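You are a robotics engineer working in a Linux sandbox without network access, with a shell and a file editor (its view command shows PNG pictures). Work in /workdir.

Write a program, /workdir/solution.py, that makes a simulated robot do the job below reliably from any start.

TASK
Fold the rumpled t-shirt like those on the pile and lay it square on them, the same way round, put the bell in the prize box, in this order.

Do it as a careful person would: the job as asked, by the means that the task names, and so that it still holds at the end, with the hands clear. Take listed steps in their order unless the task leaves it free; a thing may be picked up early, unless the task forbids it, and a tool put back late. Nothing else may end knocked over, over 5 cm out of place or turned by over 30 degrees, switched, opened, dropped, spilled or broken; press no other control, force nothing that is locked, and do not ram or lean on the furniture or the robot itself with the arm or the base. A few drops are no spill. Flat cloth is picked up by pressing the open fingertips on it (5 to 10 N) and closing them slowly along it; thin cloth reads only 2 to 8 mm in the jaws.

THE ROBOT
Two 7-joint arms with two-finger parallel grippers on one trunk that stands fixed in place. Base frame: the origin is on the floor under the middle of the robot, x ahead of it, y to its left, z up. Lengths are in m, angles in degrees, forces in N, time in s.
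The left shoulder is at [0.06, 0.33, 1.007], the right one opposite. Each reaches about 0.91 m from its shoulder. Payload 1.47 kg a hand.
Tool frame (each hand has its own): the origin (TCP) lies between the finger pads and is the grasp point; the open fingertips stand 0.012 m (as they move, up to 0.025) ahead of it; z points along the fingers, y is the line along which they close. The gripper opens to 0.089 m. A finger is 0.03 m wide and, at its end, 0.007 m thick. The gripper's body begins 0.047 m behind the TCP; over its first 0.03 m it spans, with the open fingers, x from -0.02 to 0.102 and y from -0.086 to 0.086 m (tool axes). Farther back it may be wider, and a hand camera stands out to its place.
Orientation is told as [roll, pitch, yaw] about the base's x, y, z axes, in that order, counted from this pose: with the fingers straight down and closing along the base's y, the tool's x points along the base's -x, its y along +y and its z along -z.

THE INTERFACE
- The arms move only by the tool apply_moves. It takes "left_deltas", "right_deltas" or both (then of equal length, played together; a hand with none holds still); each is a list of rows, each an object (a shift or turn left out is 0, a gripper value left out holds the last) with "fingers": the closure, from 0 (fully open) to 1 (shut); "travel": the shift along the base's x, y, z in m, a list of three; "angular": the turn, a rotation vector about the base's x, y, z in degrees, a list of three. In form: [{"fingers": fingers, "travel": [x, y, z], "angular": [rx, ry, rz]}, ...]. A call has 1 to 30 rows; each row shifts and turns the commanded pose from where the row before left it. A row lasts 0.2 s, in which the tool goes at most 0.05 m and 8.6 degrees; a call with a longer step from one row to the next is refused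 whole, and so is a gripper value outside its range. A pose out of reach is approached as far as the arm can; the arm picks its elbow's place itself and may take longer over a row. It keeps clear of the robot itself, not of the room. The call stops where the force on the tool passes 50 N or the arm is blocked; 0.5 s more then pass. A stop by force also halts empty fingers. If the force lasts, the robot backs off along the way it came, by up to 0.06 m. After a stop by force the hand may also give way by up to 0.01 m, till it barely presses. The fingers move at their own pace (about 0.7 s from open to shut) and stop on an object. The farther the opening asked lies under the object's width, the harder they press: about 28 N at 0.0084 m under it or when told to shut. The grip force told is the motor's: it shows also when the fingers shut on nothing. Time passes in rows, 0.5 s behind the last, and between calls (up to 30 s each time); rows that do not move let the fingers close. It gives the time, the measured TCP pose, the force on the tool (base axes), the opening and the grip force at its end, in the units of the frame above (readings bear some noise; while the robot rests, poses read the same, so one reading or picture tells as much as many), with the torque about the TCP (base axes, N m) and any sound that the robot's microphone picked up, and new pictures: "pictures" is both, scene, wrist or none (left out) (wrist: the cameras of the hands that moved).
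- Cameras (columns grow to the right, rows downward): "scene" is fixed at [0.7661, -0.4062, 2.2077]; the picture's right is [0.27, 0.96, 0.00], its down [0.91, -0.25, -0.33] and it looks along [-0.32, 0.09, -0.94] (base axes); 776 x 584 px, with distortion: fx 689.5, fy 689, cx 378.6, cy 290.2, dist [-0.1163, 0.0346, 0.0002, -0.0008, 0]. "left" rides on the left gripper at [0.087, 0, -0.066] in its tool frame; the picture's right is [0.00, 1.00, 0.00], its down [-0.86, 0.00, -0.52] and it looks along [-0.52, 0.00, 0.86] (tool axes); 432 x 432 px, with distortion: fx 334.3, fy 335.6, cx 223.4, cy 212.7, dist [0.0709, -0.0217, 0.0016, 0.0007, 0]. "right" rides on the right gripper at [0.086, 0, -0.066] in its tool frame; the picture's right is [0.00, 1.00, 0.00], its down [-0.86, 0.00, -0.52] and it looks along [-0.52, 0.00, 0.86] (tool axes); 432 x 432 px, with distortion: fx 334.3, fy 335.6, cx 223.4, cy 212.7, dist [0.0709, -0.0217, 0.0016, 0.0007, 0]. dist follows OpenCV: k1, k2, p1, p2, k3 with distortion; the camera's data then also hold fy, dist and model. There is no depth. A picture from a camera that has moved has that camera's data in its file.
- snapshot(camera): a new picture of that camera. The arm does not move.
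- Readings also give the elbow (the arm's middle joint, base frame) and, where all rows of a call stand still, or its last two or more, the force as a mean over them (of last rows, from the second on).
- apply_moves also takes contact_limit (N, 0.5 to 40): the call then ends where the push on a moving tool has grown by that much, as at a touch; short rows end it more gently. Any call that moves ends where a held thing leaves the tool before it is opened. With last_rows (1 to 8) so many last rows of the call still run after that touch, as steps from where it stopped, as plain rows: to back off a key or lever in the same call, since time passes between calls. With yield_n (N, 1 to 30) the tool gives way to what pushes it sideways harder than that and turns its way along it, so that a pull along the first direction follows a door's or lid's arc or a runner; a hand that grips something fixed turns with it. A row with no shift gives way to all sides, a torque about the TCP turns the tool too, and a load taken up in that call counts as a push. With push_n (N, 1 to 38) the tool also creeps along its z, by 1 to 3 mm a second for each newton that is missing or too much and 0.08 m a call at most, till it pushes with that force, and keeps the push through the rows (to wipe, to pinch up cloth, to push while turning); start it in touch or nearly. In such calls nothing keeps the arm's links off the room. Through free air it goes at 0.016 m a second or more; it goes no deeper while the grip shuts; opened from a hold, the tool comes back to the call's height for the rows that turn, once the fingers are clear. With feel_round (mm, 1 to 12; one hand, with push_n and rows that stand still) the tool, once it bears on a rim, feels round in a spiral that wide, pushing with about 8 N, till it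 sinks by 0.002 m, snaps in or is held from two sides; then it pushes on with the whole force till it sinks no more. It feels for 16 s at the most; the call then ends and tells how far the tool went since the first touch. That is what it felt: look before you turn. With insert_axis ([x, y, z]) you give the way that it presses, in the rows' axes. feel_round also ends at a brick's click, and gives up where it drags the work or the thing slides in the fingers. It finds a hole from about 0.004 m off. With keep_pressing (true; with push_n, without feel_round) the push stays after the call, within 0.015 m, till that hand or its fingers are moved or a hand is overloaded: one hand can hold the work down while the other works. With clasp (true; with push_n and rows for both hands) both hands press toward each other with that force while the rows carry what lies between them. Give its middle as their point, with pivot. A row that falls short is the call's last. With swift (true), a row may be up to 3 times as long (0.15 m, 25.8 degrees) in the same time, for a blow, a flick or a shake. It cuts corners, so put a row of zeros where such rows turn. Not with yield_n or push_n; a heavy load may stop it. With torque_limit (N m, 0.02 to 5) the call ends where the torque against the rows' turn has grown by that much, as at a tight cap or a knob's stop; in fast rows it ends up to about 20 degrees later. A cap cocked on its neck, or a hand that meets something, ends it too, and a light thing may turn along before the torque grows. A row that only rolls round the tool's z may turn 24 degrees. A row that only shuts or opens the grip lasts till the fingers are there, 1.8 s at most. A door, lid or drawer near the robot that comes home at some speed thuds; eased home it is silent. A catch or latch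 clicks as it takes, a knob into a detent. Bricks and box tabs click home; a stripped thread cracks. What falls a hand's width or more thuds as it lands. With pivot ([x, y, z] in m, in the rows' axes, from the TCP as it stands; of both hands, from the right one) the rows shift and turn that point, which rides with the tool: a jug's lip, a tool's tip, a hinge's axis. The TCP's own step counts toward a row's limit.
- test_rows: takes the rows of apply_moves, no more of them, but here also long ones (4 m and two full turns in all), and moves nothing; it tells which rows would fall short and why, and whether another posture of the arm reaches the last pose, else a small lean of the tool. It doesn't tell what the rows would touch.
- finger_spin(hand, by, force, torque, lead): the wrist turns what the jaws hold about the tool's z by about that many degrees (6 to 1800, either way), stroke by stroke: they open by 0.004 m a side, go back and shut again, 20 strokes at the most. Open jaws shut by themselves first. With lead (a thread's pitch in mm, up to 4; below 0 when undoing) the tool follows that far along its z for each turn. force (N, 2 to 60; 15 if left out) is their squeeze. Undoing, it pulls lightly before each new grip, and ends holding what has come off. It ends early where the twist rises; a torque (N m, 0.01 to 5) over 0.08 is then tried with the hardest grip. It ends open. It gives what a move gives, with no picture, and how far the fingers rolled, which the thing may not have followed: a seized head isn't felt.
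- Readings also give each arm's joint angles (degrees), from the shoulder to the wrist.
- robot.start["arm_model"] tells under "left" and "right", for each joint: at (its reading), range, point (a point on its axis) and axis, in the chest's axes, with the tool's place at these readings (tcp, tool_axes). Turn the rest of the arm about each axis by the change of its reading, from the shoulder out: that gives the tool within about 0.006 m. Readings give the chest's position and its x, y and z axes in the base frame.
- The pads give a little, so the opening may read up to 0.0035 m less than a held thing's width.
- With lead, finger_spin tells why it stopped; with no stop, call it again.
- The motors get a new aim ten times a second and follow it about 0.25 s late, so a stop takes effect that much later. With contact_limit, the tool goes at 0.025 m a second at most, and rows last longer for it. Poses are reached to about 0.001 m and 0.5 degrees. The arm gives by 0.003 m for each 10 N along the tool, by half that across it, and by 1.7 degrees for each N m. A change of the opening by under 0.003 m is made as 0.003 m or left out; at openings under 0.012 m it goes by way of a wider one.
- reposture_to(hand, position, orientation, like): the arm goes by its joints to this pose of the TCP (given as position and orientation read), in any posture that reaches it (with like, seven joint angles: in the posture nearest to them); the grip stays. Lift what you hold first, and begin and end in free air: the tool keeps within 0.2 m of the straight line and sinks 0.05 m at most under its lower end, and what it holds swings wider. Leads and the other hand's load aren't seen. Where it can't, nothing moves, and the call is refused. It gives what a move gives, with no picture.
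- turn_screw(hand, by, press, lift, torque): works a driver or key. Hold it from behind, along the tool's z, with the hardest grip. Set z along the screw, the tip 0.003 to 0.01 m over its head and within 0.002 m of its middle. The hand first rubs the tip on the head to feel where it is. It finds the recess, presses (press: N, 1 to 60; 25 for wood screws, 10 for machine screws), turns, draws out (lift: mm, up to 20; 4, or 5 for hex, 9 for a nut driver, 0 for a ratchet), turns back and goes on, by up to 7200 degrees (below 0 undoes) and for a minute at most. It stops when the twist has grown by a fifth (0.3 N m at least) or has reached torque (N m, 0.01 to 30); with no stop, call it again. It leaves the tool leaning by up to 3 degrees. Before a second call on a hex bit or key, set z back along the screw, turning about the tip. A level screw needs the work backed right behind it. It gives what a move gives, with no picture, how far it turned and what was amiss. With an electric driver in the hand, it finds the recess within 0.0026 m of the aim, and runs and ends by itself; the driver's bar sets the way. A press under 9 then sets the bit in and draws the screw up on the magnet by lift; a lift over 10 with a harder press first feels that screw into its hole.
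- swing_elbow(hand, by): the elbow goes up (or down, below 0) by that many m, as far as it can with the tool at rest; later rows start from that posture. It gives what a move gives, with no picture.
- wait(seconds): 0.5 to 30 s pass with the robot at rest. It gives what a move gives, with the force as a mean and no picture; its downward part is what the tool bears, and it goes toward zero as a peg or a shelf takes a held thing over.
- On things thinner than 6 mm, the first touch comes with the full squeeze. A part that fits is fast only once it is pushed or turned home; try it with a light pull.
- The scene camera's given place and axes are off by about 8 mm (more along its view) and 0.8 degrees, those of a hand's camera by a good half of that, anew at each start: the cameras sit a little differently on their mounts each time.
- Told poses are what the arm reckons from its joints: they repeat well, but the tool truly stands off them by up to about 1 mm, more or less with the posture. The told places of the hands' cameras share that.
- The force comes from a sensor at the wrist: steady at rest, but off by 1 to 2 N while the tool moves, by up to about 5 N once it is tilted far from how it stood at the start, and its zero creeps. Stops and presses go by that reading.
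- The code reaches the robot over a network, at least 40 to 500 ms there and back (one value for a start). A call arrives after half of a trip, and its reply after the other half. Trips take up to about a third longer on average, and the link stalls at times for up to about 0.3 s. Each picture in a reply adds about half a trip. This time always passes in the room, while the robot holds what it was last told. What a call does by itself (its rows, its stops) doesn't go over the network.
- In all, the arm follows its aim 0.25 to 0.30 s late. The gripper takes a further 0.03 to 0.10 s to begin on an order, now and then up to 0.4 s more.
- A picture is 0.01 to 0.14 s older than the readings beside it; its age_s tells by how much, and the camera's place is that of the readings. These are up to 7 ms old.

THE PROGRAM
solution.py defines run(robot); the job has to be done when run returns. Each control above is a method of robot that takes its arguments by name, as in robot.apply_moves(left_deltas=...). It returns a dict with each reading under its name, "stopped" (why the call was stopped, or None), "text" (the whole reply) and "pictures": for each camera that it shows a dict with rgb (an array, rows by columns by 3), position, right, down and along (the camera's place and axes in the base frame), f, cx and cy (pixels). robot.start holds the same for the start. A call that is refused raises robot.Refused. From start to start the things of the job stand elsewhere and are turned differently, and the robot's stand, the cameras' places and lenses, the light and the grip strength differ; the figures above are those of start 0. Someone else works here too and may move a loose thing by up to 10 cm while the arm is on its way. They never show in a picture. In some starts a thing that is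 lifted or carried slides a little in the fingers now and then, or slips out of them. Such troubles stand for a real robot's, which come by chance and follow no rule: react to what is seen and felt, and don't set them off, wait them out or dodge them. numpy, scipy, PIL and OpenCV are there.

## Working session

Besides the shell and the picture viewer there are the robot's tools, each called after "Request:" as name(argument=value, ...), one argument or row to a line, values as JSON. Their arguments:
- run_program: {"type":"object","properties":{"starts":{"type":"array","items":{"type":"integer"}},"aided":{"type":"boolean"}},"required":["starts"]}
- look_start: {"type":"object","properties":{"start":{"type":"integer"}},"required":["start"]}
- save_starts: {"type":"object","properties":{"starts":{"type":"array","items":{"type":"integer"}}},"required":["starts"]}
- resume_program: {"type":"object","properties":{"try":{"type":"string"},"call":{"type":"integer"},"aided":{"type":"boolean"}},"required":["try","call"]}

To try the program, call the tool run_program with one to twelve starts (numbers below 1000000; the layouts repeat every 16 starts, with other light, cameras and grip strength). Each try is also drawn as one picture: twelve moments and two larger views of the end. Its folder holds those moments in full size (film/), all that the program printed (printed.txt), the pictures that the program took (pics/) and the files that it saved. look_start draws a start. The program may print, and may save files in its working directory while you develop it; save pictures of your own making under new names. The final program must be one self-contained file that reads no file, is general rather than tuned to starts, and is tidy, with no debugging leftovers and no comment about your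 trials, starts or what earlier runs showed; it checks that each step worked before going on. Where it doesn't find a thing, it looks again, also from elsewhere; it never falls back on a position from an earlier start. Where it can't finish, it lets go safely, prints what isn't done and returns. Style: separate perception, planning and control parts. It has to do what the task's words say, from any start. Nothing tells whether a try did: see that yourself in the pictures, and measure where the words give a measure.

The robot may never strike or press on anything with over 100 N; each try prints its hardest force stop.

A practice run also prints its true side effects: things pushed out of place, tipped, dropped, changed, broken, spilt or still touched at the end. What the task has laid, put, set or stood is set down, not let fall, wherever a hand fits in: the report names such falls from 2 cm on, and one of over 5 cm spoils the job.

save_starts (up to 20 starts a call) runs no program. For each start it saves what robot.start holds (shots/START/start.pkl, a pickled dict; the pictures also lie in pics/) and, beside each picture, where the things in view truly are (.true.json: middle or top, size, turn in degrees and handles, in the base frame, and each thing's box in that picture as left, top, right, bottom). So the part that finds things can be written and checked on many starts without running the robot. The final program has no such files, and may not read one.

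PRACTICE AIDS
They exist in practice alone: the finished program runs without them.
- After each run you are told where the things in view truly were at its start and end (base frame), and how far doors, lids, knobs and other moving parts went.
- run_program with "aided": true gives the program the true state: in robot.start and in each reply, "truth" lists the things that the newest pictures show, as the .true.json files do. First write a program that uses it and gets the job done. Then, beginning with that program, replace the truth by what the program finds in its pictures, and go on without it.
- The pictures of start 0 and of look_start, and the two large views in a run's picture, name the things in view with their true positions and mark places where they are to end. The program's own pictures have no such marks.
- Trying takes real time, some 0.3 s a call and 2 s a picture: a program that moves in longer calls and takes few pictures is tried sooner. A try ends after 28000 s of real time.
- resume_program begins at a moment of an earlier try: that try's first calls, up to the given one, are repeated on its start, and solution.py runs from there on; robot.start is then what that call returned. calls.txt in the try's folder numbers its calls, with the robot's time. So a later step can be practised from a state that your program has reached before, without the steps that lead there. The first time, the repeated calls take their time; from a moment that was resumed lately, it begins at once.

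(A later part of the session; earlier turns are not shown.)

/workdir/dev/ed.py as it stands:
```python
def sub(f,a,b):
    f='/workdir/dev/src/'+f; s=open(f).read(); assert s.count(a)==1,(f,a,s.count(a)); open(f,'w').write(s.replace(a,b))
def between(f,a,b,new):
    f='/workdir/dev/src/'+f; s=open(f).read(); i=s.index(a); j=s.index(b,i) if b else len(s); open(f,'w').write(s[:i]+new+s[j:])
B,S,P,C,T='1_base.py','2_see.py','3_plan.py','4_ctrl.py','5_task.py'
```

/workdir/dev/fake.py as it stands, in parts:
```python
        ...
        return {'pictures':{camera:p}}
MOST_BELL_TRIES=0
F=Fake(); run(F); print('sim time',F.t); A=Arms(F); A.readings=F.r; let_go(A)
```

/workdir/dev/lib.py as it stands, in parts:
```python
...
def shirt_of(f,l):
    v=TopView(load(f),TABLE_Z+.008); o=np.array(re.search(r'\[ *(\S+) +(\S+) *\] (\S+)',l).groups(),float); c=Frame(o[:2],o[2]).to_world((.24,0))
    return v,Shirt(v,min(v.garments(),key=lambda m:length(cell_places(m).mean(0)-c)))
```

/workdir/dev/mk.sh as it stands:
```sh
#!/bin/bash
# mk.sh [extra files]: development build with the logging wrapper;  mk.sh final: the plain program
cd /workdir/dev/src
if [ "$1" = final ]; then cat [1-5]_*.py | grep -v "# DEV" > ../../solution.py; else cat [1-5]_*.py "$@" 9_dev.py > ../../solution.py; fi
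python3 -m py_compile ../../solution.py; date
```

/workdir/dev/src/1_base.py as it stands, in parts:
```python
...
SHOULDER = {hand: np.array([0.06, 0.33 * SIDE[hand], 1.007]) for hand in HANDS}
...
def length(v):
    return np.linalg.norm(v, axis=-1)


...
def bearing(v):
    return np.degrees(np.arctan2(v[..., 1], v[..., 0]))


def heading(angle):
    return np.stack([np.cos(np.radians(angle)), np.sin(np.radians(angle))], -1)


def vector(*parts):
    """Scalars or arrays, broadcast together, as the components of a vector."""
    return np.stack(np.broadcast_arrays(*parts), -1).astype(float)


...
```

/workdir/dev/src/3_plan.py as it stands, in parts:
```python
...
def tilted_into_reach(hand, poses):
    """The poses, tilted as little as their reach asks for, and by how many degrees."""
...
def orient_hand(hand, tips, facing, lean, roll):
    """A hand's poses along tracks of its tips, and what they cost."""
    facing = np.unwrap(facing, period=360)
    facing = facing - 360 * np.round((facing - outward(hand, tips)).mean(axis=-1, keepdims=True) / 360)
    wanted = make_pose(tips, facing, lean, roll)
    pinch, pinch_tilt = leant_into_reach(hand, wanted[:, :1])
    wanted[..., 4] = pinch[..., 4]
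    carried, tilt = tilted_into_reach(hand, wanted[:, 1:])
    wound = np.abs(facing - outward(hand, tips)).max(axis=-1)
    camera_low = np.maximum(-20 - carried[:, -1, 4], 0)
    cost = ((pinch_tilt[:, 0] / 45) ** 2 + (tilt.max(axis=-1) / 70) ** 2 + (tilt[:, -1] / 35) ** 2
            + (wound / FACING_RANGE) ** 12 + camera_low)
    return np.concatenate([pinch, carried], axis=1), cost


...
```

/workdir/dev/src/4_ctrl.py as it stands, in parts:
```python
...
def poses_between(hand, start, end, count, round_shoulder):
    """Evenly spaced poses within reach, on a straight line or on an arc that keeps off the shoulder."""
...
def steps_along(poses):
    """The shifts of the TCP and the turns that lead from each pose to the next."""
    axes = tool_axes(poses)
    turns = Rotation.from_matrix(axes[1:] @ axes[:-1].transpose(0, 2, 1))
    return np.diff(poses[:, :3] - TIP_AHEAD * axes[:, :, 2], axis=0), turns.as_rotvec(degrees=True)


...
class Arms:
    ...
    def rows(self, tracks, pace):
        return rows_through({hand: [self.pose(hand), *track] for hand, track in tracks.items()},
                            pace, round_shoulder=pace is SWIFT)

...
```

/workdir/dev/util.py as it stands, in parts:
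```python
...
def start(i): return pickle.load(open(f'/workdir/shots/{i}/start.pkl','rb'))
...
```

```bash
cd /workdir/dev; python3 - <<'E'
exec(open('ed.py').read())
between(C,'def poses_between','def steps_along','''def poses_between(hand, start, end, round_shoulder, count=24):
    """Closely spaced poses within reach, on a straight line or on an arc that keeps off the shoulder."""
    poses = np.linspace(start, end, count)
    if round_shoulder:
        ends = np.array([start[:2], end[:2]]) - SHOULDER[hand][:2]
        radii, angles = np.linspace(*length(ends), count), np.linspace(*bearing(ends), count)
        poses[:, :2] = SHOULDER[hand][:2] + radii[:, None] * heading(angles)
    poses[1:], _ = tilted_into_reach(hand, poses[1:])
    return poses


''')
between(C,'        for count in itertools.count(1):','class Arms','''        fine = {hand: poses_between(hand, *track[leg:leg + 2], round_shoulder) for hand, track in tracks.items()}
        needed = np.max([length(steps) / longest for poses in fine.values()
                         for steps, longest in zip(steps_along(poses), pace)], axis=0)
        spent = np.r_[0, np.cumsum(needed + 1e-6)]
        marks = np.linspace(0, spent[-1], int(spent[-1]) + 2)
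        for hand, poses in fine.items():
            shifts, turns = steps_along(vector(*(np.interp(marks, spent, column) for column in poses.T)))
            rows[hand] += [{"travel": s.tolist(), "angular": t.tolist()} for s, t in zip(shifts, turns)]
    return rows


''')
E
sed -i 's/^MOST_BELL_TRIES=0/MOST_BELL_TRIES=1; MOST_SHIRT_STEPS=9/' fake.py; timeout -s INT 200 python3 -u fake.py 2>&1 | cut -c1-160 | tail -32; ./mk.sh
```

```text
   pile Pile(frame=Frame(origin=array([ 0.556, -0.406]), angle=2.815556764602661), size=array([0.236, 0.211]), board=Frame(origin=array([ 0.563, -0.403]), angle
STEP by one end match 0.326 (1, -1) False True [0.691 0.508] -120 [0.168 0.212 0.2  ]
   hold by one end 0.53 {'left': [[0.66, 0.35, 0.74, 1.88, 0.0, 0.0], [0.44, -0.22, 1.32, -55.6, 42.53, 0.0], [0.44, 0.4, 0.75, 10.44, 0.0, 0.0]]}
STEP by two ends match 0.651 (1, -1) True True [ 0.584 -0.114] 108 [0.312 0.35  0.206]
   hold by two ends 0.02 {'left': [[0.46, 0.28, 0.74, -76.34, 0.0, 0.0], [0.21, 0.21, 1.13, -90.0, 0.0, 0.0], [0.64, 0.21, 0.75, -90.0, -0.0, -0.0]], 'right': [
STEP by the sleeves match 0.734 (1,) True True [0.739 0.35 ] -89 [0.508 0.497 0.395]
   hold by the sleeves 0.26 {'left': [[0.83, 0.34, 0.74, 48.77, 20.0, 0.0], [0.23, 0.29, 1.13, 90.0, 20.0, 0.0], [0.67, 0.29, 0.75, 90.0, 20.0, -0.0]], 'right':
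STEP by two ends match 0.898 () False True [ 0.614 -0.172] 96 [0.51  0.434 0.398]
   hold by two ends 0.21 {'left': [[0.39, 0.21, 0.74, -42.47, 0.0, 0.0], [0.26, 0.28, 1.13, -90.0, -0.0, -0.0], [0.69, 0.28, 0.75, -90.0, 0.0, 0.0]], 'right': [
STEP first side match 0.882 () True True [ 0.416 -0.173] 80 [0.519 0.497 0.39 ]
   first side {1: (np.float64(90.0), [0.1, 0.1, 0.0, 0.0]), -1: (np.float64(45.0), [0.1, 0.0, 0.0, 0.1])}
   hold first side 0.14 {'right': [[0.52, -0.13, 0.74, 80.38, 0.0, 0.0], [0.18, 0.12, 1.1, 45.0, -0.0, -0.0], [0.44, -0.15, 0.75, 45.0, 0.0, 0.0]], 'left': [[0.
STEP second side match 0.91 (-1,) True True [ 0.582 -0.165] 90 [0.47  0.326 0.517]
   hold second side 0.0 {'right': [[0.49, -0.16, 0.74, 90.01, 0.0, 0.0], [0.64, -0.16, 0.9, 90.01, -0.0, 0.0], [0.51, -0.16, 0.75, 90.01, -0.0, 0.0]], 'left': [
STEP stack match 0.907 (1, -1) True True [ 0.578 -0.169] 90 [0.513 0.501 0.208]
   pile Pile(frame=Frame(origin=array([ 0.556, -0.406]), angle=2.815556764602661), size=array([0.236, 0.21 ]), board=Frame(origin=array([ 0.563, -0.403]), angle
   pile Pile(frame=Frame(origin=array([ 0.556, -0.404]), angle=2.862405300140381), size=array([0.236, 0.21 ]), board=Frame(origin=array([ 0.563, -0.404]), angle
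   hold stack 56.92 {'left': [[0.52, 0.07, 0.74, -0.39, 30.0, 0.0], [0.72, -0.33, 1.06, -87.14, 47.76, 94.97], [0.45, -0.35, 0.82, -87.14, 30.0, 40.0]], 'right'
VERDICT beyond [[-0.002, -0.004], [-0.009, -0.006]] ink 683 [-0.041  0.006]
   bell [ 0.256 -0.3    0.744  8.72   0.     0.   ]
   bell [ 0.256 -0.3    0.744  8.702  0.     0.   ]
Not done: the bell is not in the prize box.
sim time 285.9999999999999
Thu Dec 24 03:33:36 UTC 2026
```

```bash
cd /workdir/dev; python3 - <<'E'
exec(open('ed.py').read())
sub(P,'''    cost = ((pinch_tilt[:, 0] / 45) ** 2''','''    near_trunk = (np.maximum(0.21 - tips[..., 0].min(axis=-1), 0) / 0.02) ** 2
    cost = ((pinch_tilt[:, 0] / 45) ** 2''')
sub(P,'** 12 + camera_low)','** 12 + camera_low + near_trunk)')
E
./mk.sh
```

```text
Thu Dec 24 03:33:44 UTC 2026
```

Request:
run_program(
  starts=[0,1,2,3,4,5,7,9,10,12,13,15],
  aided=true,
)

```text
start 0: the program ran to its end; ended at 358 s after 136 calls; force stops 0; side effects: none; picture: runs/016_start0/film.png
truly, at the start (base frame, m): yellow t-shirt middle [0.58, 0.052, 0.775], its own corners (two of the hem, then the upper outer ends) [[0.515, 0.042, 0.741], [0.576, 0.076, 0.741], [0.682, 0.017, 0.741], [0.594, 0.009, 0.741]], the middle of its top edge [0.59, 0.027, 0.816], 17% lying open; bell middle [0.301, -0.515, 0.754], turned 15.0 degrees; club box top [0.304, -0.769, 0.761], turned -92.0 degrees; prize box middle [0.304, -0.769, 0.774], turned -92.0 degrees; red reflector middle [0.312, -0.815, 0.772], turned -6.0 degrees; prize board middle [0.305, -0.706, 0.748], turned -92.0 degrees
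truly, at the end (base frame, m): yellow t-shirt middle [0.616, -0.085, 0.75], its own corners (two of the hem, then the upper outer ends) [[0.443, -0.258, 0.742], [0.533, -0.282, 0.747], [0.557, 0.067, 0.749], [0.604, -0.158, 0.769]], the middle of its top edge [0.736, 0.09, 0.763], 54% lying open; bell middle [0.305, -0.758, 0.775], turned -43.0 degrees; club box top [0.304, -0.769, 0.761], turned -92.0 degrees; prize box middle [0.304, -0.769, 0.774], turned -92.0 degrees; prize board middle [0.305, -0.706, 0.748], turned -92.0 degrees; red reflector middle [0.312, -0.815, 0.772], turned -6.0 degrees

start 1: the program ran to its end; ended at 1111 s after 419 calls; force stops 0; side effects: none; picture: runs/016_start1/film.png
truly, at the start (base frame, m): yellow t-shirt middle [0.767, 0.396, 0.775], its own corners (two of the hem, then the upper outer ends) [[0.72, 0.351, 0.741], [0.75, 0.414, 0.741], [0.87, 0.428, 0.741], [0.804, 0.37, 0.741]], the middle of its top edge [0.79, 0.382, 0.816], 17% lying open; bell middle [0.39, -0.21, 0.773], turned 10.0 degrees; club box top [0.374, -0.394, 0.761], turned -88.0 degrees; prize board middle [0.371, -0.331, 0.748], turned -88.0 degrees; prize box middle [0.374, -0.394, 0.774], turned -88.0 degrees
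truly, at the end (base frame, m): yellow t-shirt middle [0.7, -0.358, 0.808], its own corners (two of the hem, then the upper outer ends) [[0.759, -0.236, 0.747], [0.752, -0.409, 0.75], [0.717, -0.354, 0.804], [0.7, -0.322, 0.804]], the middle of its top edge [0.769, -0.363, 0.742], 19% lying open; bell middle [0.373, -0.387, 0.777], turned -93.0 degrees; club box top [0.374, -0.394, 0.761], turned -88.0 degrees; red reflector middle [0.386, -0.438, 0.772], turned -2.0 degrees

start 2: the program ran to its end; ended at 434 s after 162 calls; force stops 0; side effects: none; picture: runs/016_start2/film.png
truly, at the start (base frame, m): yellow t-shirt middle [0.654, 0.046, 0.775], its own corners (two of the hem, then the upper outer ends) [[0.594, 0.019, 0.741], [0.644, 0.068, 0.741], [0.762, 0.04, 0.741], [0.68, 0.008, 0.741]], the middle of its top edge [0.671, 0.024, 0.816], 17% lying open; bell middle [0.298, -0.479, 0.759], turned 146.0 degrees; club box top [0.368, -0.7, 0.761], turned -87.0 degrees; prize board middle [0.365, -0.637, 0.748], turned -87.0 degrees; prize box middle [0.368, -0.7, 0.774], turned -87.0 degrees; red reflector middle [0.38, -0.744, 0.772], turned -1.0 degrees; folded yellow t-shirt middle [0.602, -0.659, 0.788], turned -88.0 degrees; folded yellow t-shirt middle [0.61, -0.654, 0.767], turned -91.0 degrees; t-shirt board middle [0.607, -0.656, 0.748], turned -89.0 degrees
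truly, at the end (base frame, m): yellow t-shirt middle [0.605, -0.646, 0.811], its own corners (two of the hem, then the upper outer ends) [[0.733, -0.568, 0.799], [0.715, -0.716, 0.806], [0.665, -0.629, 0.816], [0.668, -0.633, 0.808]], the middle of its top edge [0.717, -0.653, 0.803], 29% lying open; bell middle [0.298, -0.479, 0.759], turned 146.0 degrees; club box top [0.368, -0.7, 0.761], turned -87.0 degrees; prize box middle [0.368, -0.7, 0.774], turned -87.0 degrees; red reflector middle [0.38, -0.744, 0.772], turned -1.0 degrees; prize board middle [0.365, -0.637, 0.748], turned -87.0 degrees
truly, parts that move: light switch rocker turns from -7 (shut) to 7 (open) degrees: 7 at the start, 7 to 7 on the way, 7 at the end

start 3: the program ran to its end; ended at 490 s after 186 calls; force stops 0; side effects: club box was pushed out of place; picture: runs/016_start3/film.png
truly, at the start (base frame, m): yellow t-shirt middle [0.567, 0.306, 0.775], its own corners (two of the hem, then the upper outer ends) [[0.521, 0.259, 0.741], [0.549, 0.323, 0.741], [0.669, 0.341, 0.741], [0.604, 0.281, 0.741]], the middle of its top edge [0.59, 0.292, 0.816], 17% lying open; bell middle [0.231, -0.294, 0.756], turned 121.0 degrees; club box top [0.323, -0.421, 0.761], turned -89.0 degrees; prize board middle [0.322, -0.358, 0.748], turned -89.0 degrees; folded yellow t-shirt middle [0.542, -0.405, 0.788], turned -86.0 degrees; folded yellow t-shirt middle [0.554, -0.398, 0.767], turned -89.0 degrees; prize box middle [0.323, -0.421, 0.774], turned -89.0 degrees; t-shirt board middle [0.548, -0.402, 0.748], turned -87.0 degrees; red reflector middle [0.334, -0.466, 0.772], turned -3.0 degrees
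truly, at the end (base frame, m): yellow t-shirt middle [0.545, -0.404, 0.813], its own corners (two of the hem, then the upper outer ends) [[0.653, -0.369, 0.808], [0.669, -0.471, 0.805], [0.587, -0.405, 0.829], [0.565, -0.394, 0.816]], the middle of its top edge [0.658, -0.376, 0.81], 27% lying open; bell middle [0.328, -0.394, 0.773], turned 27.0 degrees; club box top [0.329, -0.487, 0.762], turned -82.0 degrees; red reflector middle [0.344, -0.538, 0.761], turned 7.0 degrees; prize box middle [0.329, -0.49, 0.775], turned -82.0 degrees

start 4: the program ran to its end; ended at 381 s after 165 calls; force stops 3, the hardest at 50 N; side effects: none; picture: runs/016_start4/film.png
truly, at the start (base frame, m): yellow t-shirt middle [0.6, 0.616, 0.775], its own corners (two of the hem, then the upper outer ends) [[0.546, 0.579, 0.741], [0.586, 0.636, 0.741], [0.707, 0.629, 0.741], [0.632, 0.583, 0.741]], the middle of its top edge [0.62, 0.598, 0.816], 17% lying open; bell middle [0.282, 0.034, 0.773], turned -123.0 degrees; club box top [0.316, -0.122, 0.761], turned -93.0 degrees; folded yellow t-shirt middle [0.548, -0.114, 0.788], turned -83.0 degrees; folded yellow t-shirt middle [0.56, -0.104, 0.767], turned -85.0 degrees; prize board middle [0.319, -0.059, 0.748], turned -93.0 degrees; t-shirt board middle [0.554, -0.111, 0.748], turned -84.0 degrees; prize box middle [0.316, -0.122, 0.774], turned -93.0 degrees; red reflector middle [0.323, -0.167, 0.772], turned -7.0 degrees
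truly, at the end (base frame, m): yellow t-shirt middle [0.433, 0.311, 0.748], its own corners (two of the hem, then the upper outer ends) [[0.462, 0.05, 0.742], [0.506, 0.073, 0.742], [0.426, 0.446, 0.752], [0.446, 0.419, 0.741]], the middle of its top edge [0.383, 0.521, 0.742], 49% lying open; bell middle [0.319, -0.109, 0.777], turned -94.0 degrees; club box top [0.315, -0.122, 0.761], turned -93.0 degrees
truly, parts that move: light switch rocker turns from -7 (shut) to 7 (open) degrees: 7 at the start, 7 to 7 on the way, 7 at the end

start 5: the program ran to its end; ended at 1113 s after 443 calls; force stops 0; side effects: none; picture: runs/016_start5/film.png
truly, at the start (base frame, m): yellow t-shirt middle [0.674, 0.185, 0.775], its own corners (two of the hem, then the upper outer ends) [[0.615, 0.156, 0.741], [0.663, 0.207, 0.741], [0.781, 0.183, 0.741], [0.701, 0.149, 0.741]], the middle of its top edge [0.691, 0.164, 0.816], 17% lying open; bell middle [0.275, -0.418, 0.773], turned -135.0 degrees; club box top [0.317, -0.58, 0.761], turned -86.0 degrees; folded yellow t-shirt middle [0.54, -0.492, 0.788], turned -85.0 degrees; folded yellow t-shirt middle [0.553, -0.483, 0.767], turned -87.0 degrees; t-shirt board middle [0.545, -0.489, 0.748], turned -86.0 degrees; prize board middle [0.312, -0.517, 0.748], turned -86.0 degrees; prize box middle [0.317, -0.58, 0.774], turned -86.0 degrees; red reflector middle [0.33, -0.624, 0.772], turned 0.0 degrees
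truly, at the end (base frame, m): yellow t-shirt middle [0.725, -0.362, 0.778], its own corners (two of the hem, then the upper outer ends) [[0.728, -0.276, 0.742], [0.718, -0.38, 0.742], [0.732, -0.351, 0.749], [0.718, -0.316, 0.741]], the middle of its top edge [0.72, -0.348, 0.742], 15% lying open; bell middle [0.275, -0.418, 0.773], turned -135.0 degrees; club box top [0.317, -0.58, 0.761], turned -86.0 degrees; red reflector middle [0.33, -0.624, 0.772], turned 0.0 degrees; prize box middle [0.317, -0.58, 0.774], turned -86.0 degrees; prize board middle [0.312, -0.517, 0.748], turned -86.0 degrees
truly, parts that move: light switch rocker turns from -7 (shut) to 7 (open) degrees: 7 at the start, 7 to 7 on the way, 7 at the end

start 7: the program ran to its end; ended at 395 s after 153 calls; force stops 0; side effects: none; picture: runs/016_start7/film.png
truly, at the start (base frame, m): yellow t-shirt middle [0.786, 0.292, 0.775], its own corners (two of the hem, then the upper outer ends) [[0.731, 0.256, 0.741], [0.772, 0.313, 0.741], [0.893, 0.304, 0.741], [0.817, 0.259, 0.741]], the middle of its top edge [0.806, 0.274, 0.816], 17% lying open; bell middle [0.457, -0.254, 0.773], turned 55.0 degrees; club box top [0.414, -0.434, 0.761], turned -94.0 degrees; prize board middle [0.419, -0.371, 0.748], turned -94.0 degrees; prize box middle [0.414, -0.434, 0.774], turned -94.0 degrees; red reflector middle [0.42, -0.48, 0.772], turned -8.0 degrees; folded yellow t-shirt middle [0.65, -0.422, 0.788], turned -89.0 degrees; folded yellow t-shirt middle [0.659, -0.418, 0.767], turned -92.0 degrees; t-shirt board middle [0.656, -0.419, 0.748], turned -91.0 degrees
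truly, at the end (base frame, m): yellow t-shirt middle [0.591, 0.067, 0.743], its own corners (two of the hem, then the upper outer ends) [[0.835, -0.118, 0.759], [0.829, 0.21, 0.757], [0.479, 0.322, 0.746], [0.46, -0.187, 0.743]], the middle of its top edge [0.373, 0.072, 0.742], 97% lying open; bell middle [0.412, -0.427, 0.777], turned -122.0 degrees; club box top [0.414, -0.434, 0.761], turned -94.0 degrees; red reflector middle [0.421, -0.48, 0.772], turned -8.0 degrees

start 9: the program ran to its end; ended at 396 s after 137 calls; force stops 0; side effects: none; picture: runs/016_start9/film.png
truly, at the start (base frame, m): yellow t-shirt middle [0.672, 0.492, 0.775], its own corners (two of the hem, then the upper outer ends) [[0.611, 0.468, 0.741], [0.663, 0.515, 0.741], [0.78, 0.481, 0.741], [0.696, 0.453, 0.741]], the middle of its top edge [0.688, 0.47, 0.816], 17% lying open; bell middle [0.273, -0.196, 0.773], turned 142.0 degrees; club box top [0.321, -0.364, 0.761], turned -89.0 degrees; folded yellow t-shirt middle [0.55, -0.317, 0.788], turned -84.0 degrees; folded yellow t-shirt middle [0.562, -0.308, 0.767], turned -87.0 degrees; prize board middle [0.32, -0.301, 0.748], turned -89.0 degrees; t-shirt board middle [0.555, -0.314, 0.748], turned -85.0 degrees; prize box middle [0.321, -0.364, 0.774], turned -89.0 degrees; red reflector middle [0.331, -0.409, 0.772], turned -3.0 degrees
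truly, at the end (base frame, m): yellow t-shirt middle [0.559, 0.134, 0.745], its own corners (two of the hem, then the upper outer ends) [[0.315, 0.301, 0.751], [0.339, -0.036, 0.748], [0.68, -0.13, 0.759], [0.674, 0.404, 0.753]], the middle of its top edge [0.601, 0.135, 0.747], 75% lying open; bell middle [0.328, -0.349, 0.777], turned -35.0 degrees; club box top [0.321, -0.364, 0.761], turned -89.0 degrees; red reflector middle [0.331, -0.409, 0.772], turned -3.0 degrees; blue plug middle [0.505, -0.671, 0.746], turned 0.0 degrees
truly, parts that move: light switch rocker turns from -7 (shut) to 7 (open) degrees: 7 at the start, 7 to 7 on the way, 7 at the end

start 10: the program ran to its end; ended at 355 s after 151 calls; force stops 0; side effects: none; picture: runs/016_start10/film.png
truly, at the start (base frame, m): yellow t-shirt middle [0.659, 0.442, 0.775], its own corners (two of the hem, then the upper outer ends) [[0.601, 0.411, 0.741], [0.647, 0.464, 0.741], [0.767, 0.442, 0.741], [0.687, 0.406, 0.741]], the middle of its top edge [0.677, 0.421, 0.816], 17% lying open; bell middle [0.383, -0.195, 0.773], turned 33.0 degrees; club box top [0.418, -0.337, 0.761], turned -93.0 degrees; prize board middle [0.422, -0.274, 0.748], turned -93.0 degrees; prize box middle [0.418, -0.337, 0.774], turned -93.0 degrees; red reflector middle [0.425, -0.382, 0.772], turned -7.0 degrees; folded yellow t-shirt middle [0.641, -0.309, 0.788], turned -86.0 degrees
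truly, at the end (base frame, m): yellow t-shirt middle [0.64, -0.285, 0.815], its own corners (two of the hem, then the upper outer ends) [[0.756, -0.202, 0.805], [0.748, -0.347, 0.816], [0.67, -0.29, 0.811], [0.716, -0.25, 0.816]], the middle of its top edge [0.753, -0.287, 0.801], 27% lying open; bell middle [0.423, -0.32, 0.777], turned 97.0 degrees; club box top [0.418, -0.337, 0.761], turned -93.0 degrees

start 12: the program ran to its end; ended at 284 s after 120 calls; force stops 0; side effects: none; picture: runs/016_start12/film.png
truly, at the start (base frame, m): yellow t-shirt middle [0.642, 0.441, 0.775], its own corners (two of the hem, then the upper outer ends) [[0.577, 0.432, 0.741], [0.638, 0.466, 0.741], [0.744, 0.406, 0.741], [0.656, 0.398, 0.741]], the middle of its top edge [0.652, 0.416, 0.816], 17% lying open; bell middle [0.404, -0.119, 0.773], turned -33.0 degrees; club box top [0.361, -0.301, 0.761], turned -95.0 degrees; folded yellow t-shirt middle [0.596, -0.251, 0.788], turned -89.0 degrees; prize board middle [0.366, -0.238, 0.748], turned -95.0 degrees; folded yellow t-shirt middle [0.604, -0.247, 0.767], turned -92.0 degrees; t-shirt board middle [0.601, -0.248, 0.748], turned -90.0 degrees; prize box middle [0.361, -0.301, 0.774], turned -95.0 degrees; red reflector middle [0.367, -0.347, 0.772], turned -9.0 degrees
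truly, at the end (base frame, m): yellow t-shirt middle [0.601, -0.246, 0.811], its own corners (two of the hem, then the upper outer ends) [[0.725, -0.204, 0.806], [0.712, -0.336, 0.809], [0.661, -0.245, 0.814], [0.666, -0.253, 0.808]], the middle of its top edge [0.709, -0.245, 0.81], 28% lying open; bell middle [0.366, -0.277, 0.777], turned 36.0 degrees; club box top [0.361, -0.301, 0.761], turned -95.0 degrees

start 13: the program ran to its end; ended at 397 s after 164 calls; force stops 0; side effects: club box was pushed out of place; picture: runs/016_start13/film.png
truly, at the start (base frame, m): yellow t-shirt middle [0.661, 0.381, 0.775], its own corners (two of the hem, then the upper outer ends) [[0.599, 0.362, 0.741], [0.654, 0.405, 0.741], [0.767, 0.362, 0.741], [0.682, 0.341, 0.741]], the middle of its top edge [0.675, 0.357, 0.816], 17% lying open; bell middle [0.332, -0.312, 0.764], turned -58.0 degrees; club box top [0.425, -0.456, 0.761], turned -87.0 degrees; prize board middle [0.421, -0.394, 0.748], turned -87.0 degrees; prize box middle [0.425, -0.456, 0.774], turned -87.0 degrees; folded yellow t-shirt middle [0.641, -0.412, 0.788], turned -85.0 degrees; folded yellow t-shirt middle [0.653, -0.404, 0.767], turned -88.0 degrees; red reflector middle [0.437, -0.501, 0.772], turned -1.0 degrees
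truly, at the end (base frame, m): yellow t-shirt middle [0.645, -0.409, 0.814], its own corners (two of the hem, then the upper outer ends) [[0.761, -0.343, 0.8], [0.755, -0.494, 0.803], [0.695, -0.406, 0.804], [0.696, -0.397, 0.808]], the middle of its top edge [0.752, -0.412, 0.803], 27% lying open; bell middle [0.426, -0.533, 0.779], turned -121.0 degrees; club box top [0.439, -0.546, 0.76], turned -67.0 degrees; prize box middle [0.439, -0.548, 0.773], turned -67.0 degrees; red reflector middle [0.465, -0.59, 0.762], turned 19.0 degrees

start 15: the program ran to its end; ended at 355 s after 133 calls; force stops 0; side effects: none; picture: runs/016_start15/film.png
truly, at the start (base frame, m): yellow t-shirt middle [0.676, 0.445, 0.775], its own corners (two of the hem, then the upper outer ends) [[0.618, 0.414, 0.741], [0.664, 0.466, 0.741], [0.784, 0.446, 0.741], [0.704, 0.409, 0.741]], the middle of its top edge [0.694, 0.424, 0.816], 17% lying open; bell middle [0.389, -0.053, 0.754], turned 176.0 degrees; club box top [0.366, -0.305, 0.761], turned -94.0 degrees; prize board middle [0.37, -0.242, 0.748], turned -94.0 degrees; prize box middle [0.366, -0.305, 0.774], turned -94.0 degrees; folded yellow t-shirt middle [0.599, -0.248, 0.788], turned -88.0 degrees; folded yellow t-shirt middle [0.607, -0.243, 0.767], turned -91.0 degrees; red reflector middle [0.373, -0.35, 0.772], turned -8.0 degrees; t-shirt board middle [0.604, -0.245, 0.748], turned -89.0 degrees
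truly, at the end (base frame, m): yellow t-shirt middle [0.55, 0.196, 0.744], its own corners (two of the hem, then the upper outer ends) [[0.587, 0.499, 0.746], [0.284, 0.325, 0.744], [0.383, -0.032, 0.746], [0.735, 0.194, 0.741]], the middle of its top edge [0.659, 0.004, 0.742], 94% lying open; bell middle [0.368, -0.28, 0.775], turned 124.0 degrees; club box top [0.366, -0.305, 0.761], turned -94.0 degrees
```

```bash
cd /workdir/dev; python3 rv.py 016 200 1 0 1 2 3 4 5 | cut -c1-900
```

```text
0 (L0) boe:.30 bte:.63 bth:.70 fs:.96 fs:.89 bte:.86 bts:.77 boe:.74 <END real 1837> sim 357
1 (L1) boe:.32 bte:.67 bts:.77 bth:.73 fs:.93 ss:.93 s:.95 <the left hand fell short of its aim.> <Withdrawing the arms joint by joint: the left hand fell short of its aim.> <the right hand holds no cloth.> <Not done: the t-shirt does not lie folded on the pile.> <END real 3913> sim 1110
2 (L2) boe:.31 bte:.59 bth:.77 fs:.93 fs:.93 ss:.95 s:.96 <beyond [[0.0, 0.012], [0.01, 0.03]] ink 1419 [-0.049  0.004]> <the prize box is not where it seemed to be.> <Not done: the bell is not in the prize box.> <END real 2103> sim 434
3 (L3) boe:.32 bte:.67 bts:.78 bth:.73 fs:.93 fs:.94 ss:.94 s:.93 <beyond [[-0.0, 0.013], [0.009, -0.002]] ink 1325 [-0.047  0.008]> <the bell came down on the rim or on something in the box.> <the prize box is not where it seemed to be.> <Not done: the bell is not in the prize box.> <END real 2033> sim 490
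4 (L4) boe:.32 bte:.67 bth:.70 fs:.95 fs:.93 ss:.90 s:.93 <a move was stopped (stopped in row 14 (left hand): the force on the tool passed its limit > s:.93 s:.93 boe:.93 <the bell is not where it was.> <END real 1465> sim 381
5 (L5) boe:.31 bte:.67 bth:.75 fs:.93 fs:.94 ss:.95 s:.94 <the left hand fell short of its aim.> <Withdrawing the arms joint by joint: the left hand fell short of its aim.> <the right hand holds no cloth.> <Not done: the t-shirt does not lie folded on the pile.> <Not done: the pile's board is not back in its place.> <the prize box is not where it seemed to be.> <Not done: the bell is not in the prize box.> <END real 2698> sim 1112
```

View /tmp/m.png

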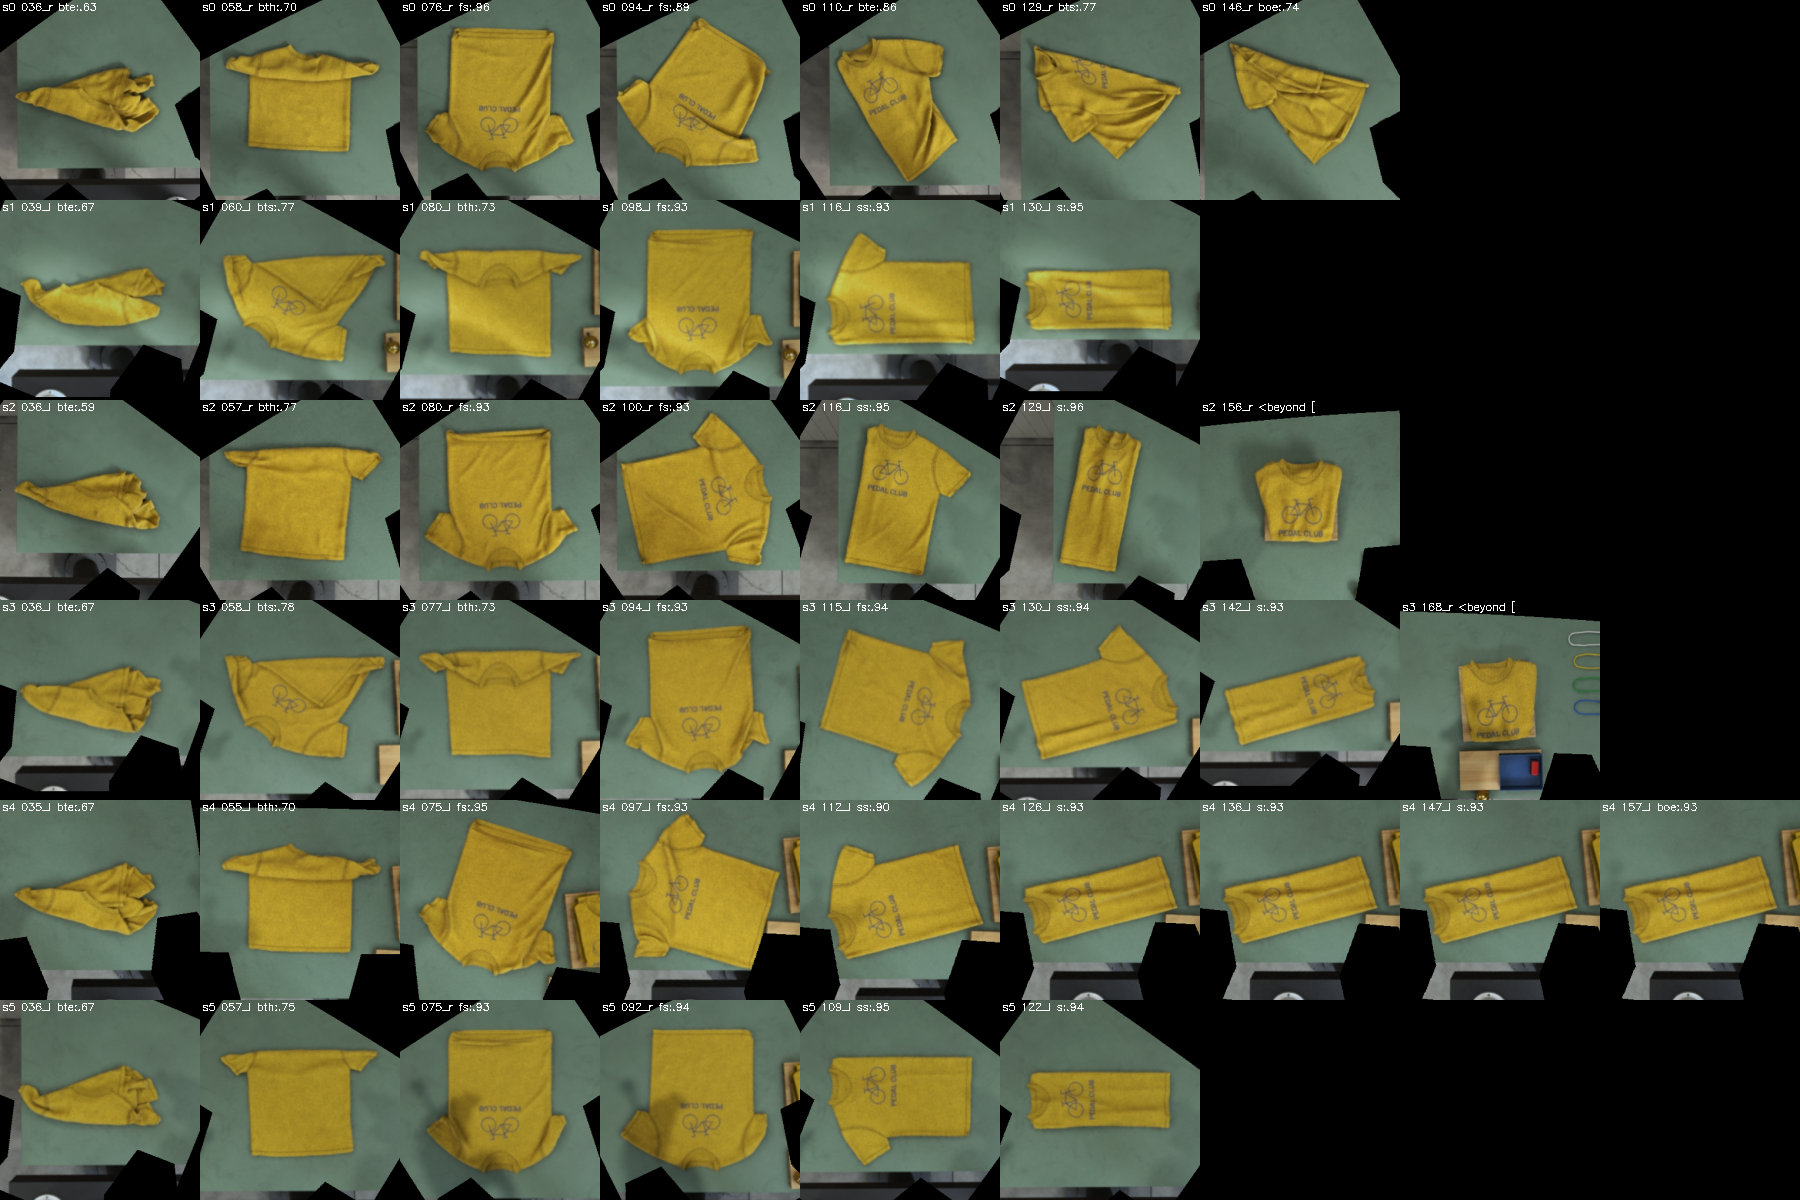

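```bash
cd /workdir/dev; python3 rv.py 016 200 1 7 9 10 12 13 15 | cut -c1-700
```

```text
7 (L7) boe:.30 bte:.65 bth:.74 fs:.93 bte:.76 bts:.76 bth:.72 fs:.95 <the bell is not between the fingers.> <END real 1938> sim 394
9 (L9) boe:.30 bte:.60 bts:.75 bth:.70 fs:.95 bte:.88 bts:.76 bth:.76 <END real 1932> sim 396
10 (L10) boe:.30 bte:.67 bth:.70 fs:.93 ss:.94 s:.95 <beyond [[-0.002, -0.006], [0.001, 0.025]] ink 1023 [-0.03 -0.01]> <Not done: the pile's board is not back in its place.> <END real 1587> sim 355
12 (L12) boe:.30 bte:.60 bth:.71 fs:.94 ss:.95 s:.95 <beyond [[-0.0, 0.007], [0.009, 0.012]] ink 1369 [-0.047  0.015]> <END real 1416> sim 284
13 (L13) boe:.32 bte:.68 bth:.76 fs:.93 fs:.93 ss:.91 s:.93 <beyond [[-0.001, 0.019], [0.003, 0.013]] ink 1334 [-0.049  0.   ]> <the bell came down on the rim or on something in the box.> <END real 1736> sim 397
15 (L15) boe:.31 bte:.63 bth:.73 fs:.95 bte:.92 bts:.76 bth:.76 fs:.94 <END real 1976> sim 354
```

View /tmp/m.png

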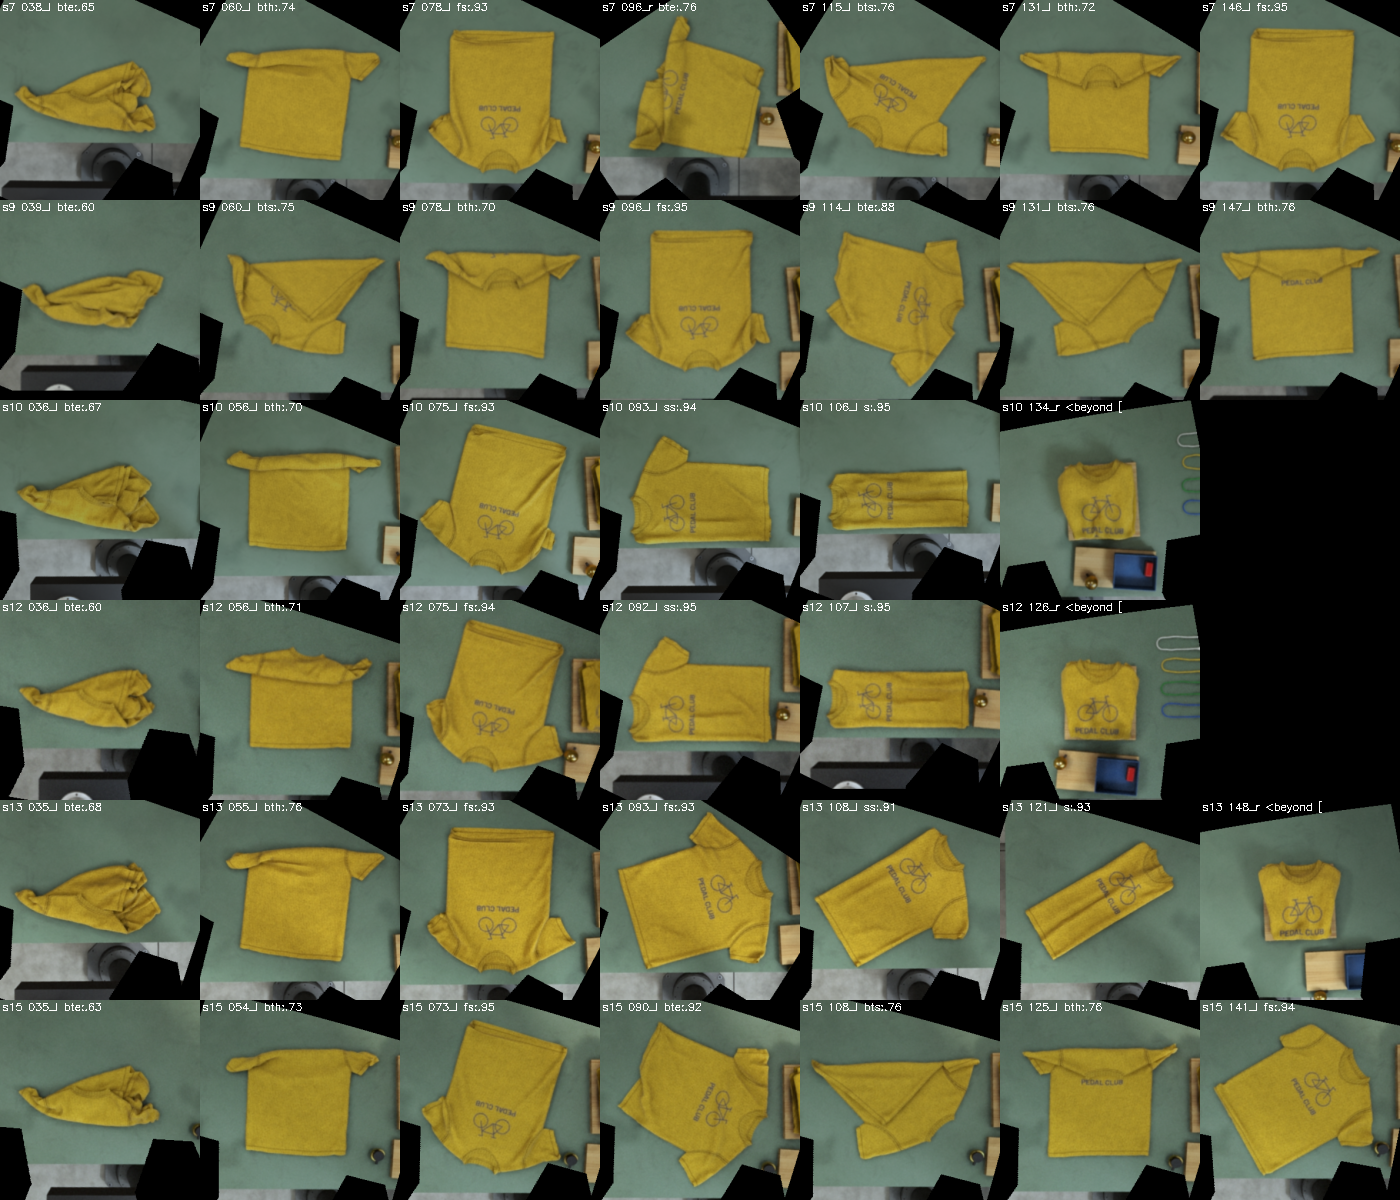

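```bash
cd /workdir/runs; for s in 1 5 4; do echo == $s; grep -A8 -m1 "hold stack" 016_start$s/log.txt | sed -E 's/[a-z_]+>//g; s/ rt=[0-9]+//; s/F=\[[^]]*\] //g' | cut -c1-330; done; grep "first side {\|hold stack\|hold by one side" 016_*/log.txt | sed 's/np.float64//g; s/log.txt: *//; s/ {.\(left\|right\).*//' | cut -c5-130
```

```text
== 1
   hold stack 51.27 {'left': [[0.35, 0.15, 0.74, 0.63, 30.0, 0.0], [0.77, -0.25, 1.06, -90.57, 38.62, 94.45], [0.5, -0.25, 0.82, -90.57, 30.0, 40.0]], 'right': [[0.47, 0.15, 0.74, 0.63, -12.0, 0.0], [0.77, -0.37, 1.06, -90.57, -12.0, 40.0], [0.5, -0.36, 0.82, -90.57, -12.0, 40.0]]}
  [110] move t=315 | l [0.323,0.145,0.909] [1,30,0] w=50.0 q=[7,-62,49,168,33,42,24] | r [0.479,0.144,0.912] [1,-12,0] w=50.4 q=[28,49,34,55,-16,89,54] 
  [111] move t=319 | l [0.343,0.146,0.757] [1,30,0] w=50.0 q=[20,-5,15,162,-100,16,132] | r [0.465,0.15,0.752] [1,-12,0] w=50.4 q=[26,57,34,71,-20,68,57] 
  [112] pinch t=322 | l [0.348,0.146,0.752] [1,30,0] w=6.8 q=[20,-3,14,161,-103,17,135] | r [0.464,0.152,0.747] [1,-12,0] w=6.4 q=[26,57,33,72,-20,66,57] 
  [113] move t=326 | l [0.347,0.146,1.059] [1,30,0] w=6.8 q=[49,-48,-1,145,-26,64,56] | r [0.463,0.144,1.056] [0,-7,7] w=5.2 q=[27,38,37,50,-13,95,55] 
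  [114] move t=332 | l [0.767,-0.249,1.062] [92,-139,85] w=4.8 q=[45,86,-78,27,1,-21,-16] | r [0.767,-0.366,1.063] [-90,-12,40] w=4.8 q=[-25,18,22,94,17,32,68] 
  [115] move t=333 | l [0.767,-0.249,1.062] [92,-139,85] w=4.8 q=[45,86,-78,27,1,-21,-16] | r [0.767,-0.366,1.063] [-90,-12,40] w=4.8 q=[-25,18,22,94,17,32,68] 
      >> left hand out of reach, approached as far as the arm can: row 1 (row 1: the arm is stretched; short by 0.002 m and 6.0 degrees)
  [116] move t=339 | l [0.665,-0.256,0.968] [133,-70,53] w=4.0 q=[79,115,-116,82,-175,64,175] | r [0.662,-0.365,0.963] [-91,-12,40] w=4.8 q=[-33,4,29,125,47,17,40] 
== 5
   hold stack 53.26 {'left': [[0.47, 0.04, 0.74, 0.63, 30.0, 0.0], [0.71, -0.32, 1.06, -86.67, 48.09, 95.14], [0.44, -0.33, 0.82, -86.67, 30.0, 40.0]], 'right': [[0.58, 0.04, 0.74, 0.63, -12.0, 0.0], [0.71, -0.42, 1.06, -86.67, -12.0, 40.0], [0.44, -0.44, 0.82, -86.67, -12.0, 40.0]]}
  [104] move t=301 | l [0.443,0.037,0.91] [1,30,0] w=50.4 q=[-24,-22,67,142,-3,25,50] | r [0.586,0.034,0.911] [1,-11,1] w=49.9 q=[20,51,26,50,-13,91,39] 
  [105] move t=304 | l [0.462,0.037,0.757] [0,30,0] w=50.4 q=[-83,-30,126,143,-5,-1,57] | r [0.576,0.041,0.752] [1,-12,0] w=49.9 q=[18,58,26,64,-16,72,40] 
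  [106] pinch t=306 | l [0.468,0.036,0.751] [0,30,0] w=7.2 q=[-85,-31,129,142,-5,-2,57] | r [0.576,0.042,0.747] [1,-12,0] w=7.2 q=[18,58,26,64,-16,71,40] 
  [107] move t=310 | l [0.467,0.038,1.058] [1,30,0] w=6.7 q=[-16,-25,51,123,1,49,37] | r [0.573,0.037,1.057] [1,-2,7] w=6.5 q=[18,37,29,50,-10,93,39] 
  [108] move t=316 | l [0.708,-0.313,1.061] [97,-129,85] w=6.0 q=[37,75,33,18,-174,4,49] | r [0.714,-0.423,1.062] [-87,-12,40] w=6.5 q=[-28,10,15,101,33,39,48] 
  [109] move t=318 | l [0.708,-0.313,1.062] [97,-129,85] w=6.0 q=[37,75,33,18,-174,4,48] | r [0.714,-0.423,1.062] [-87,-12,40] w=6.5 q=[-28,10,15,101,33,39,48] 
      >> left hand out of reach, approached as far as the arm can: row 1 (row 1: joint 5 at its end (1 is at the shoulder); short by 0.002 m and 6.0 degrees)
  [110] move t=320 | l [0.701,-0.314,1.061] [96,-137,54] w=5.3 q=[44,93,-25,-4,-152,25,60] | r [0.706,-0.423,1.053] [-87,-12,40] w=6.5 q=[-28,9,15,104,35,38,46] 
== 4
   hold stack 35.94 {'left': [[0.38, 0.28, 0.74, 14.44, 30.0, 0.0], [0.72, -0.04, 1.06, -83.96, 30.0, 40.0], [0.45, -0.07, 0.82, -83.96, 30.0, 40.0]], 'right': [[0.49, 0.31, 0.74, 14.44, 20.0, 0.0], [0.73, -0.15, 1.06, -83.96, 20.0, 40.0], [0.46, -0.18, 0.82, -83.96, 20.0, 40.0]]}
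  [102] move t=264 | l [0.361,0.283,0.911] [16,30,0] w=50.0 q=[-8,-66,35,175,26,40,16] | r [0.486,0.286,0.911] [13,19,0] w=49.6 q=[43,57,40,49,-49,73,62] stopped in row 14 (left hand): the force on the tool passed its limit at 50 N (the readings are from after the stop) (hand on the other arm); the commanded pose is now the meas
      >> stops so far: 1, the hardest at 50 N
Trying again: a move was stopped (stopped in row 14 (left hand): the force on the tool passed its limit at 50 N (the readings are from after the stop) (hand on the other arm); the commanded pose is now the measured one).
  [103] set_opening t=266 | l [0.359,0.284,0.911] [16,30,0] w=60.0 q=[-8,-66,35,175,25,41,16] | r [0.485,0.285,0.911] [13,19,0] w=59.6 q=[42,56,40,50,-49,73,62] 
      >> stops so far: 1, the hardest at 50 N
  [104] move t=270 | l [0.228,0.692,1.077] [65,0,0] w=60.0 q=[-59,-15,-5,110,-1,85,1] | r [0.228,-0.693,1.078] [-65,1,0] w=59.6 q=[-75,-16,8,111,2,84,-2] 
      >> stops so far: 1, the hardest at 50 N
  [105] move t=273 | l [0.451,0.294,1.257] [-5,31,0] w=88.8 q=[-28,-37,18,107,19,78,-16] 
start0/first side {1: ((-315.0), [2.6, 25.4, 0.0, 0.0]), -1: ((-270.0), [46.0, 0.7, 0.0, 1.3])}
start0/hold by one side 2.1
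start0/first side {1: ((30.0), [0.6, 3.4, 0.0, 0.1]), -1: ((90.0), [45.1, 0.7, 0.0, 1.3])}
start1/first side {1: ((-270.0), [0.3, 2.8, 0.0, 0.1]), -1: ((-270.0), [0.5, 375.4, 0.0, 6.0])}
start1/hold stack 51.27
start10/first side {1: ((90.0), [0.6, 1.3, 0.0, 0.9]), -1: ((90.0), [5.3, 419.1, 0.0, 26.2])}
start10/hold stack 2.52
start12/first side {1: ((90.0), [0.6, 1.1, 0.0, 0.1]), -1: ((90.0), [0.5, 438.5, 0.0, 11.6])}
start12/hold stack 0.68
start13/first side {1: ((-270.0), [0.7, 9.6, 0.0, 0.5]), -1: ((-270.0), [6.8, 361.4, 0.0, 19.4])}
start13/hold by one side 51.31
start13/first side {1: ((-60.0), [0.8, 0.5, 0.1, 1.1]), -1: ((-75.0), [0.8, 0.5, 0.0, 4.3])}
start13/hold stack 1.66
start15/first side {1: ((90.0), [0.7, 1.8, 0.0, 3.7]), -1: ((90.0), [1.5, 457.8, 0.0, 12.3])}
start15/hold by one side 1.05
start2/first side {1: ((-45.0), [5.8, 40.7, 0.3, 6.8]), -1: ((-90.0), [6.4, 2.6, 0.0, 1.3])}
start2/hold by one side 56.64
start2/first side {1: ((-15.0), [0.6, 1.7, 0.2, 1.3]), -1: ((-90.0), [7.2, 0.0, 0.0, 1.3])}
start2/hold stack 0.97
start3/first side {1: ((-75.0), [0.2, 0.9, 0.0, 2.9]), -1: ((-75.0), [0.2, 12.0, 0.0, 2.2])}
start3/hold by one side 1.28
start3/first side {1: ((-30.0), [0.0, 0.8, 0.0, 1.7]), -1: ((-75.0), [0.2, 0.2, 0.0, 2.2])}
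start3/hold stack 3.15
start4/first side {1: ((105.0), [1.6, 244.0, 0.0, 32.6]), -1: ((105.0), [2.1, 521.4, 0.0, 63.8])}
start4/hold by one side 5.6
start4/first side {1: ((105.0), [1.1, 0.6, 0.0, 32.6]), -1: ((15.0), [1.8, 42.6, 11.9, 0.2])}
start4/hold stack 35.94
start4/hold stack 35.94
start4/hold stack 35.85
start5/first side {1: ((-270.0), [0.1, 6.2, 0.0, 0.1]), -1: ((-75.0), [0.1, 9.2, 0.0, 2.2])}
start5/hold by one side 51.29
start5/first side {1: ((-270.0), [0.1, 18.9, 0.0, 0.1]), -1: ((-270.0), [0.1, 0.7, 0.0, 0.7])}
start5/hold stack 53.26
start7/first side {1: ((-270.0), [0.6, 9.9, 0.0, 1.6]), -1: ((-270.0), [11.5, 367.0, 0.0, 25.0])}
start7/hold by one side 17.88
start9/first side {1: ((-75.0), [0.2, 2.9, 0.0, 2.9]), -1: ((-270.0), [0.1, 381.8, 0.0, 0.8])}
start9/hold by one side 0.94
```

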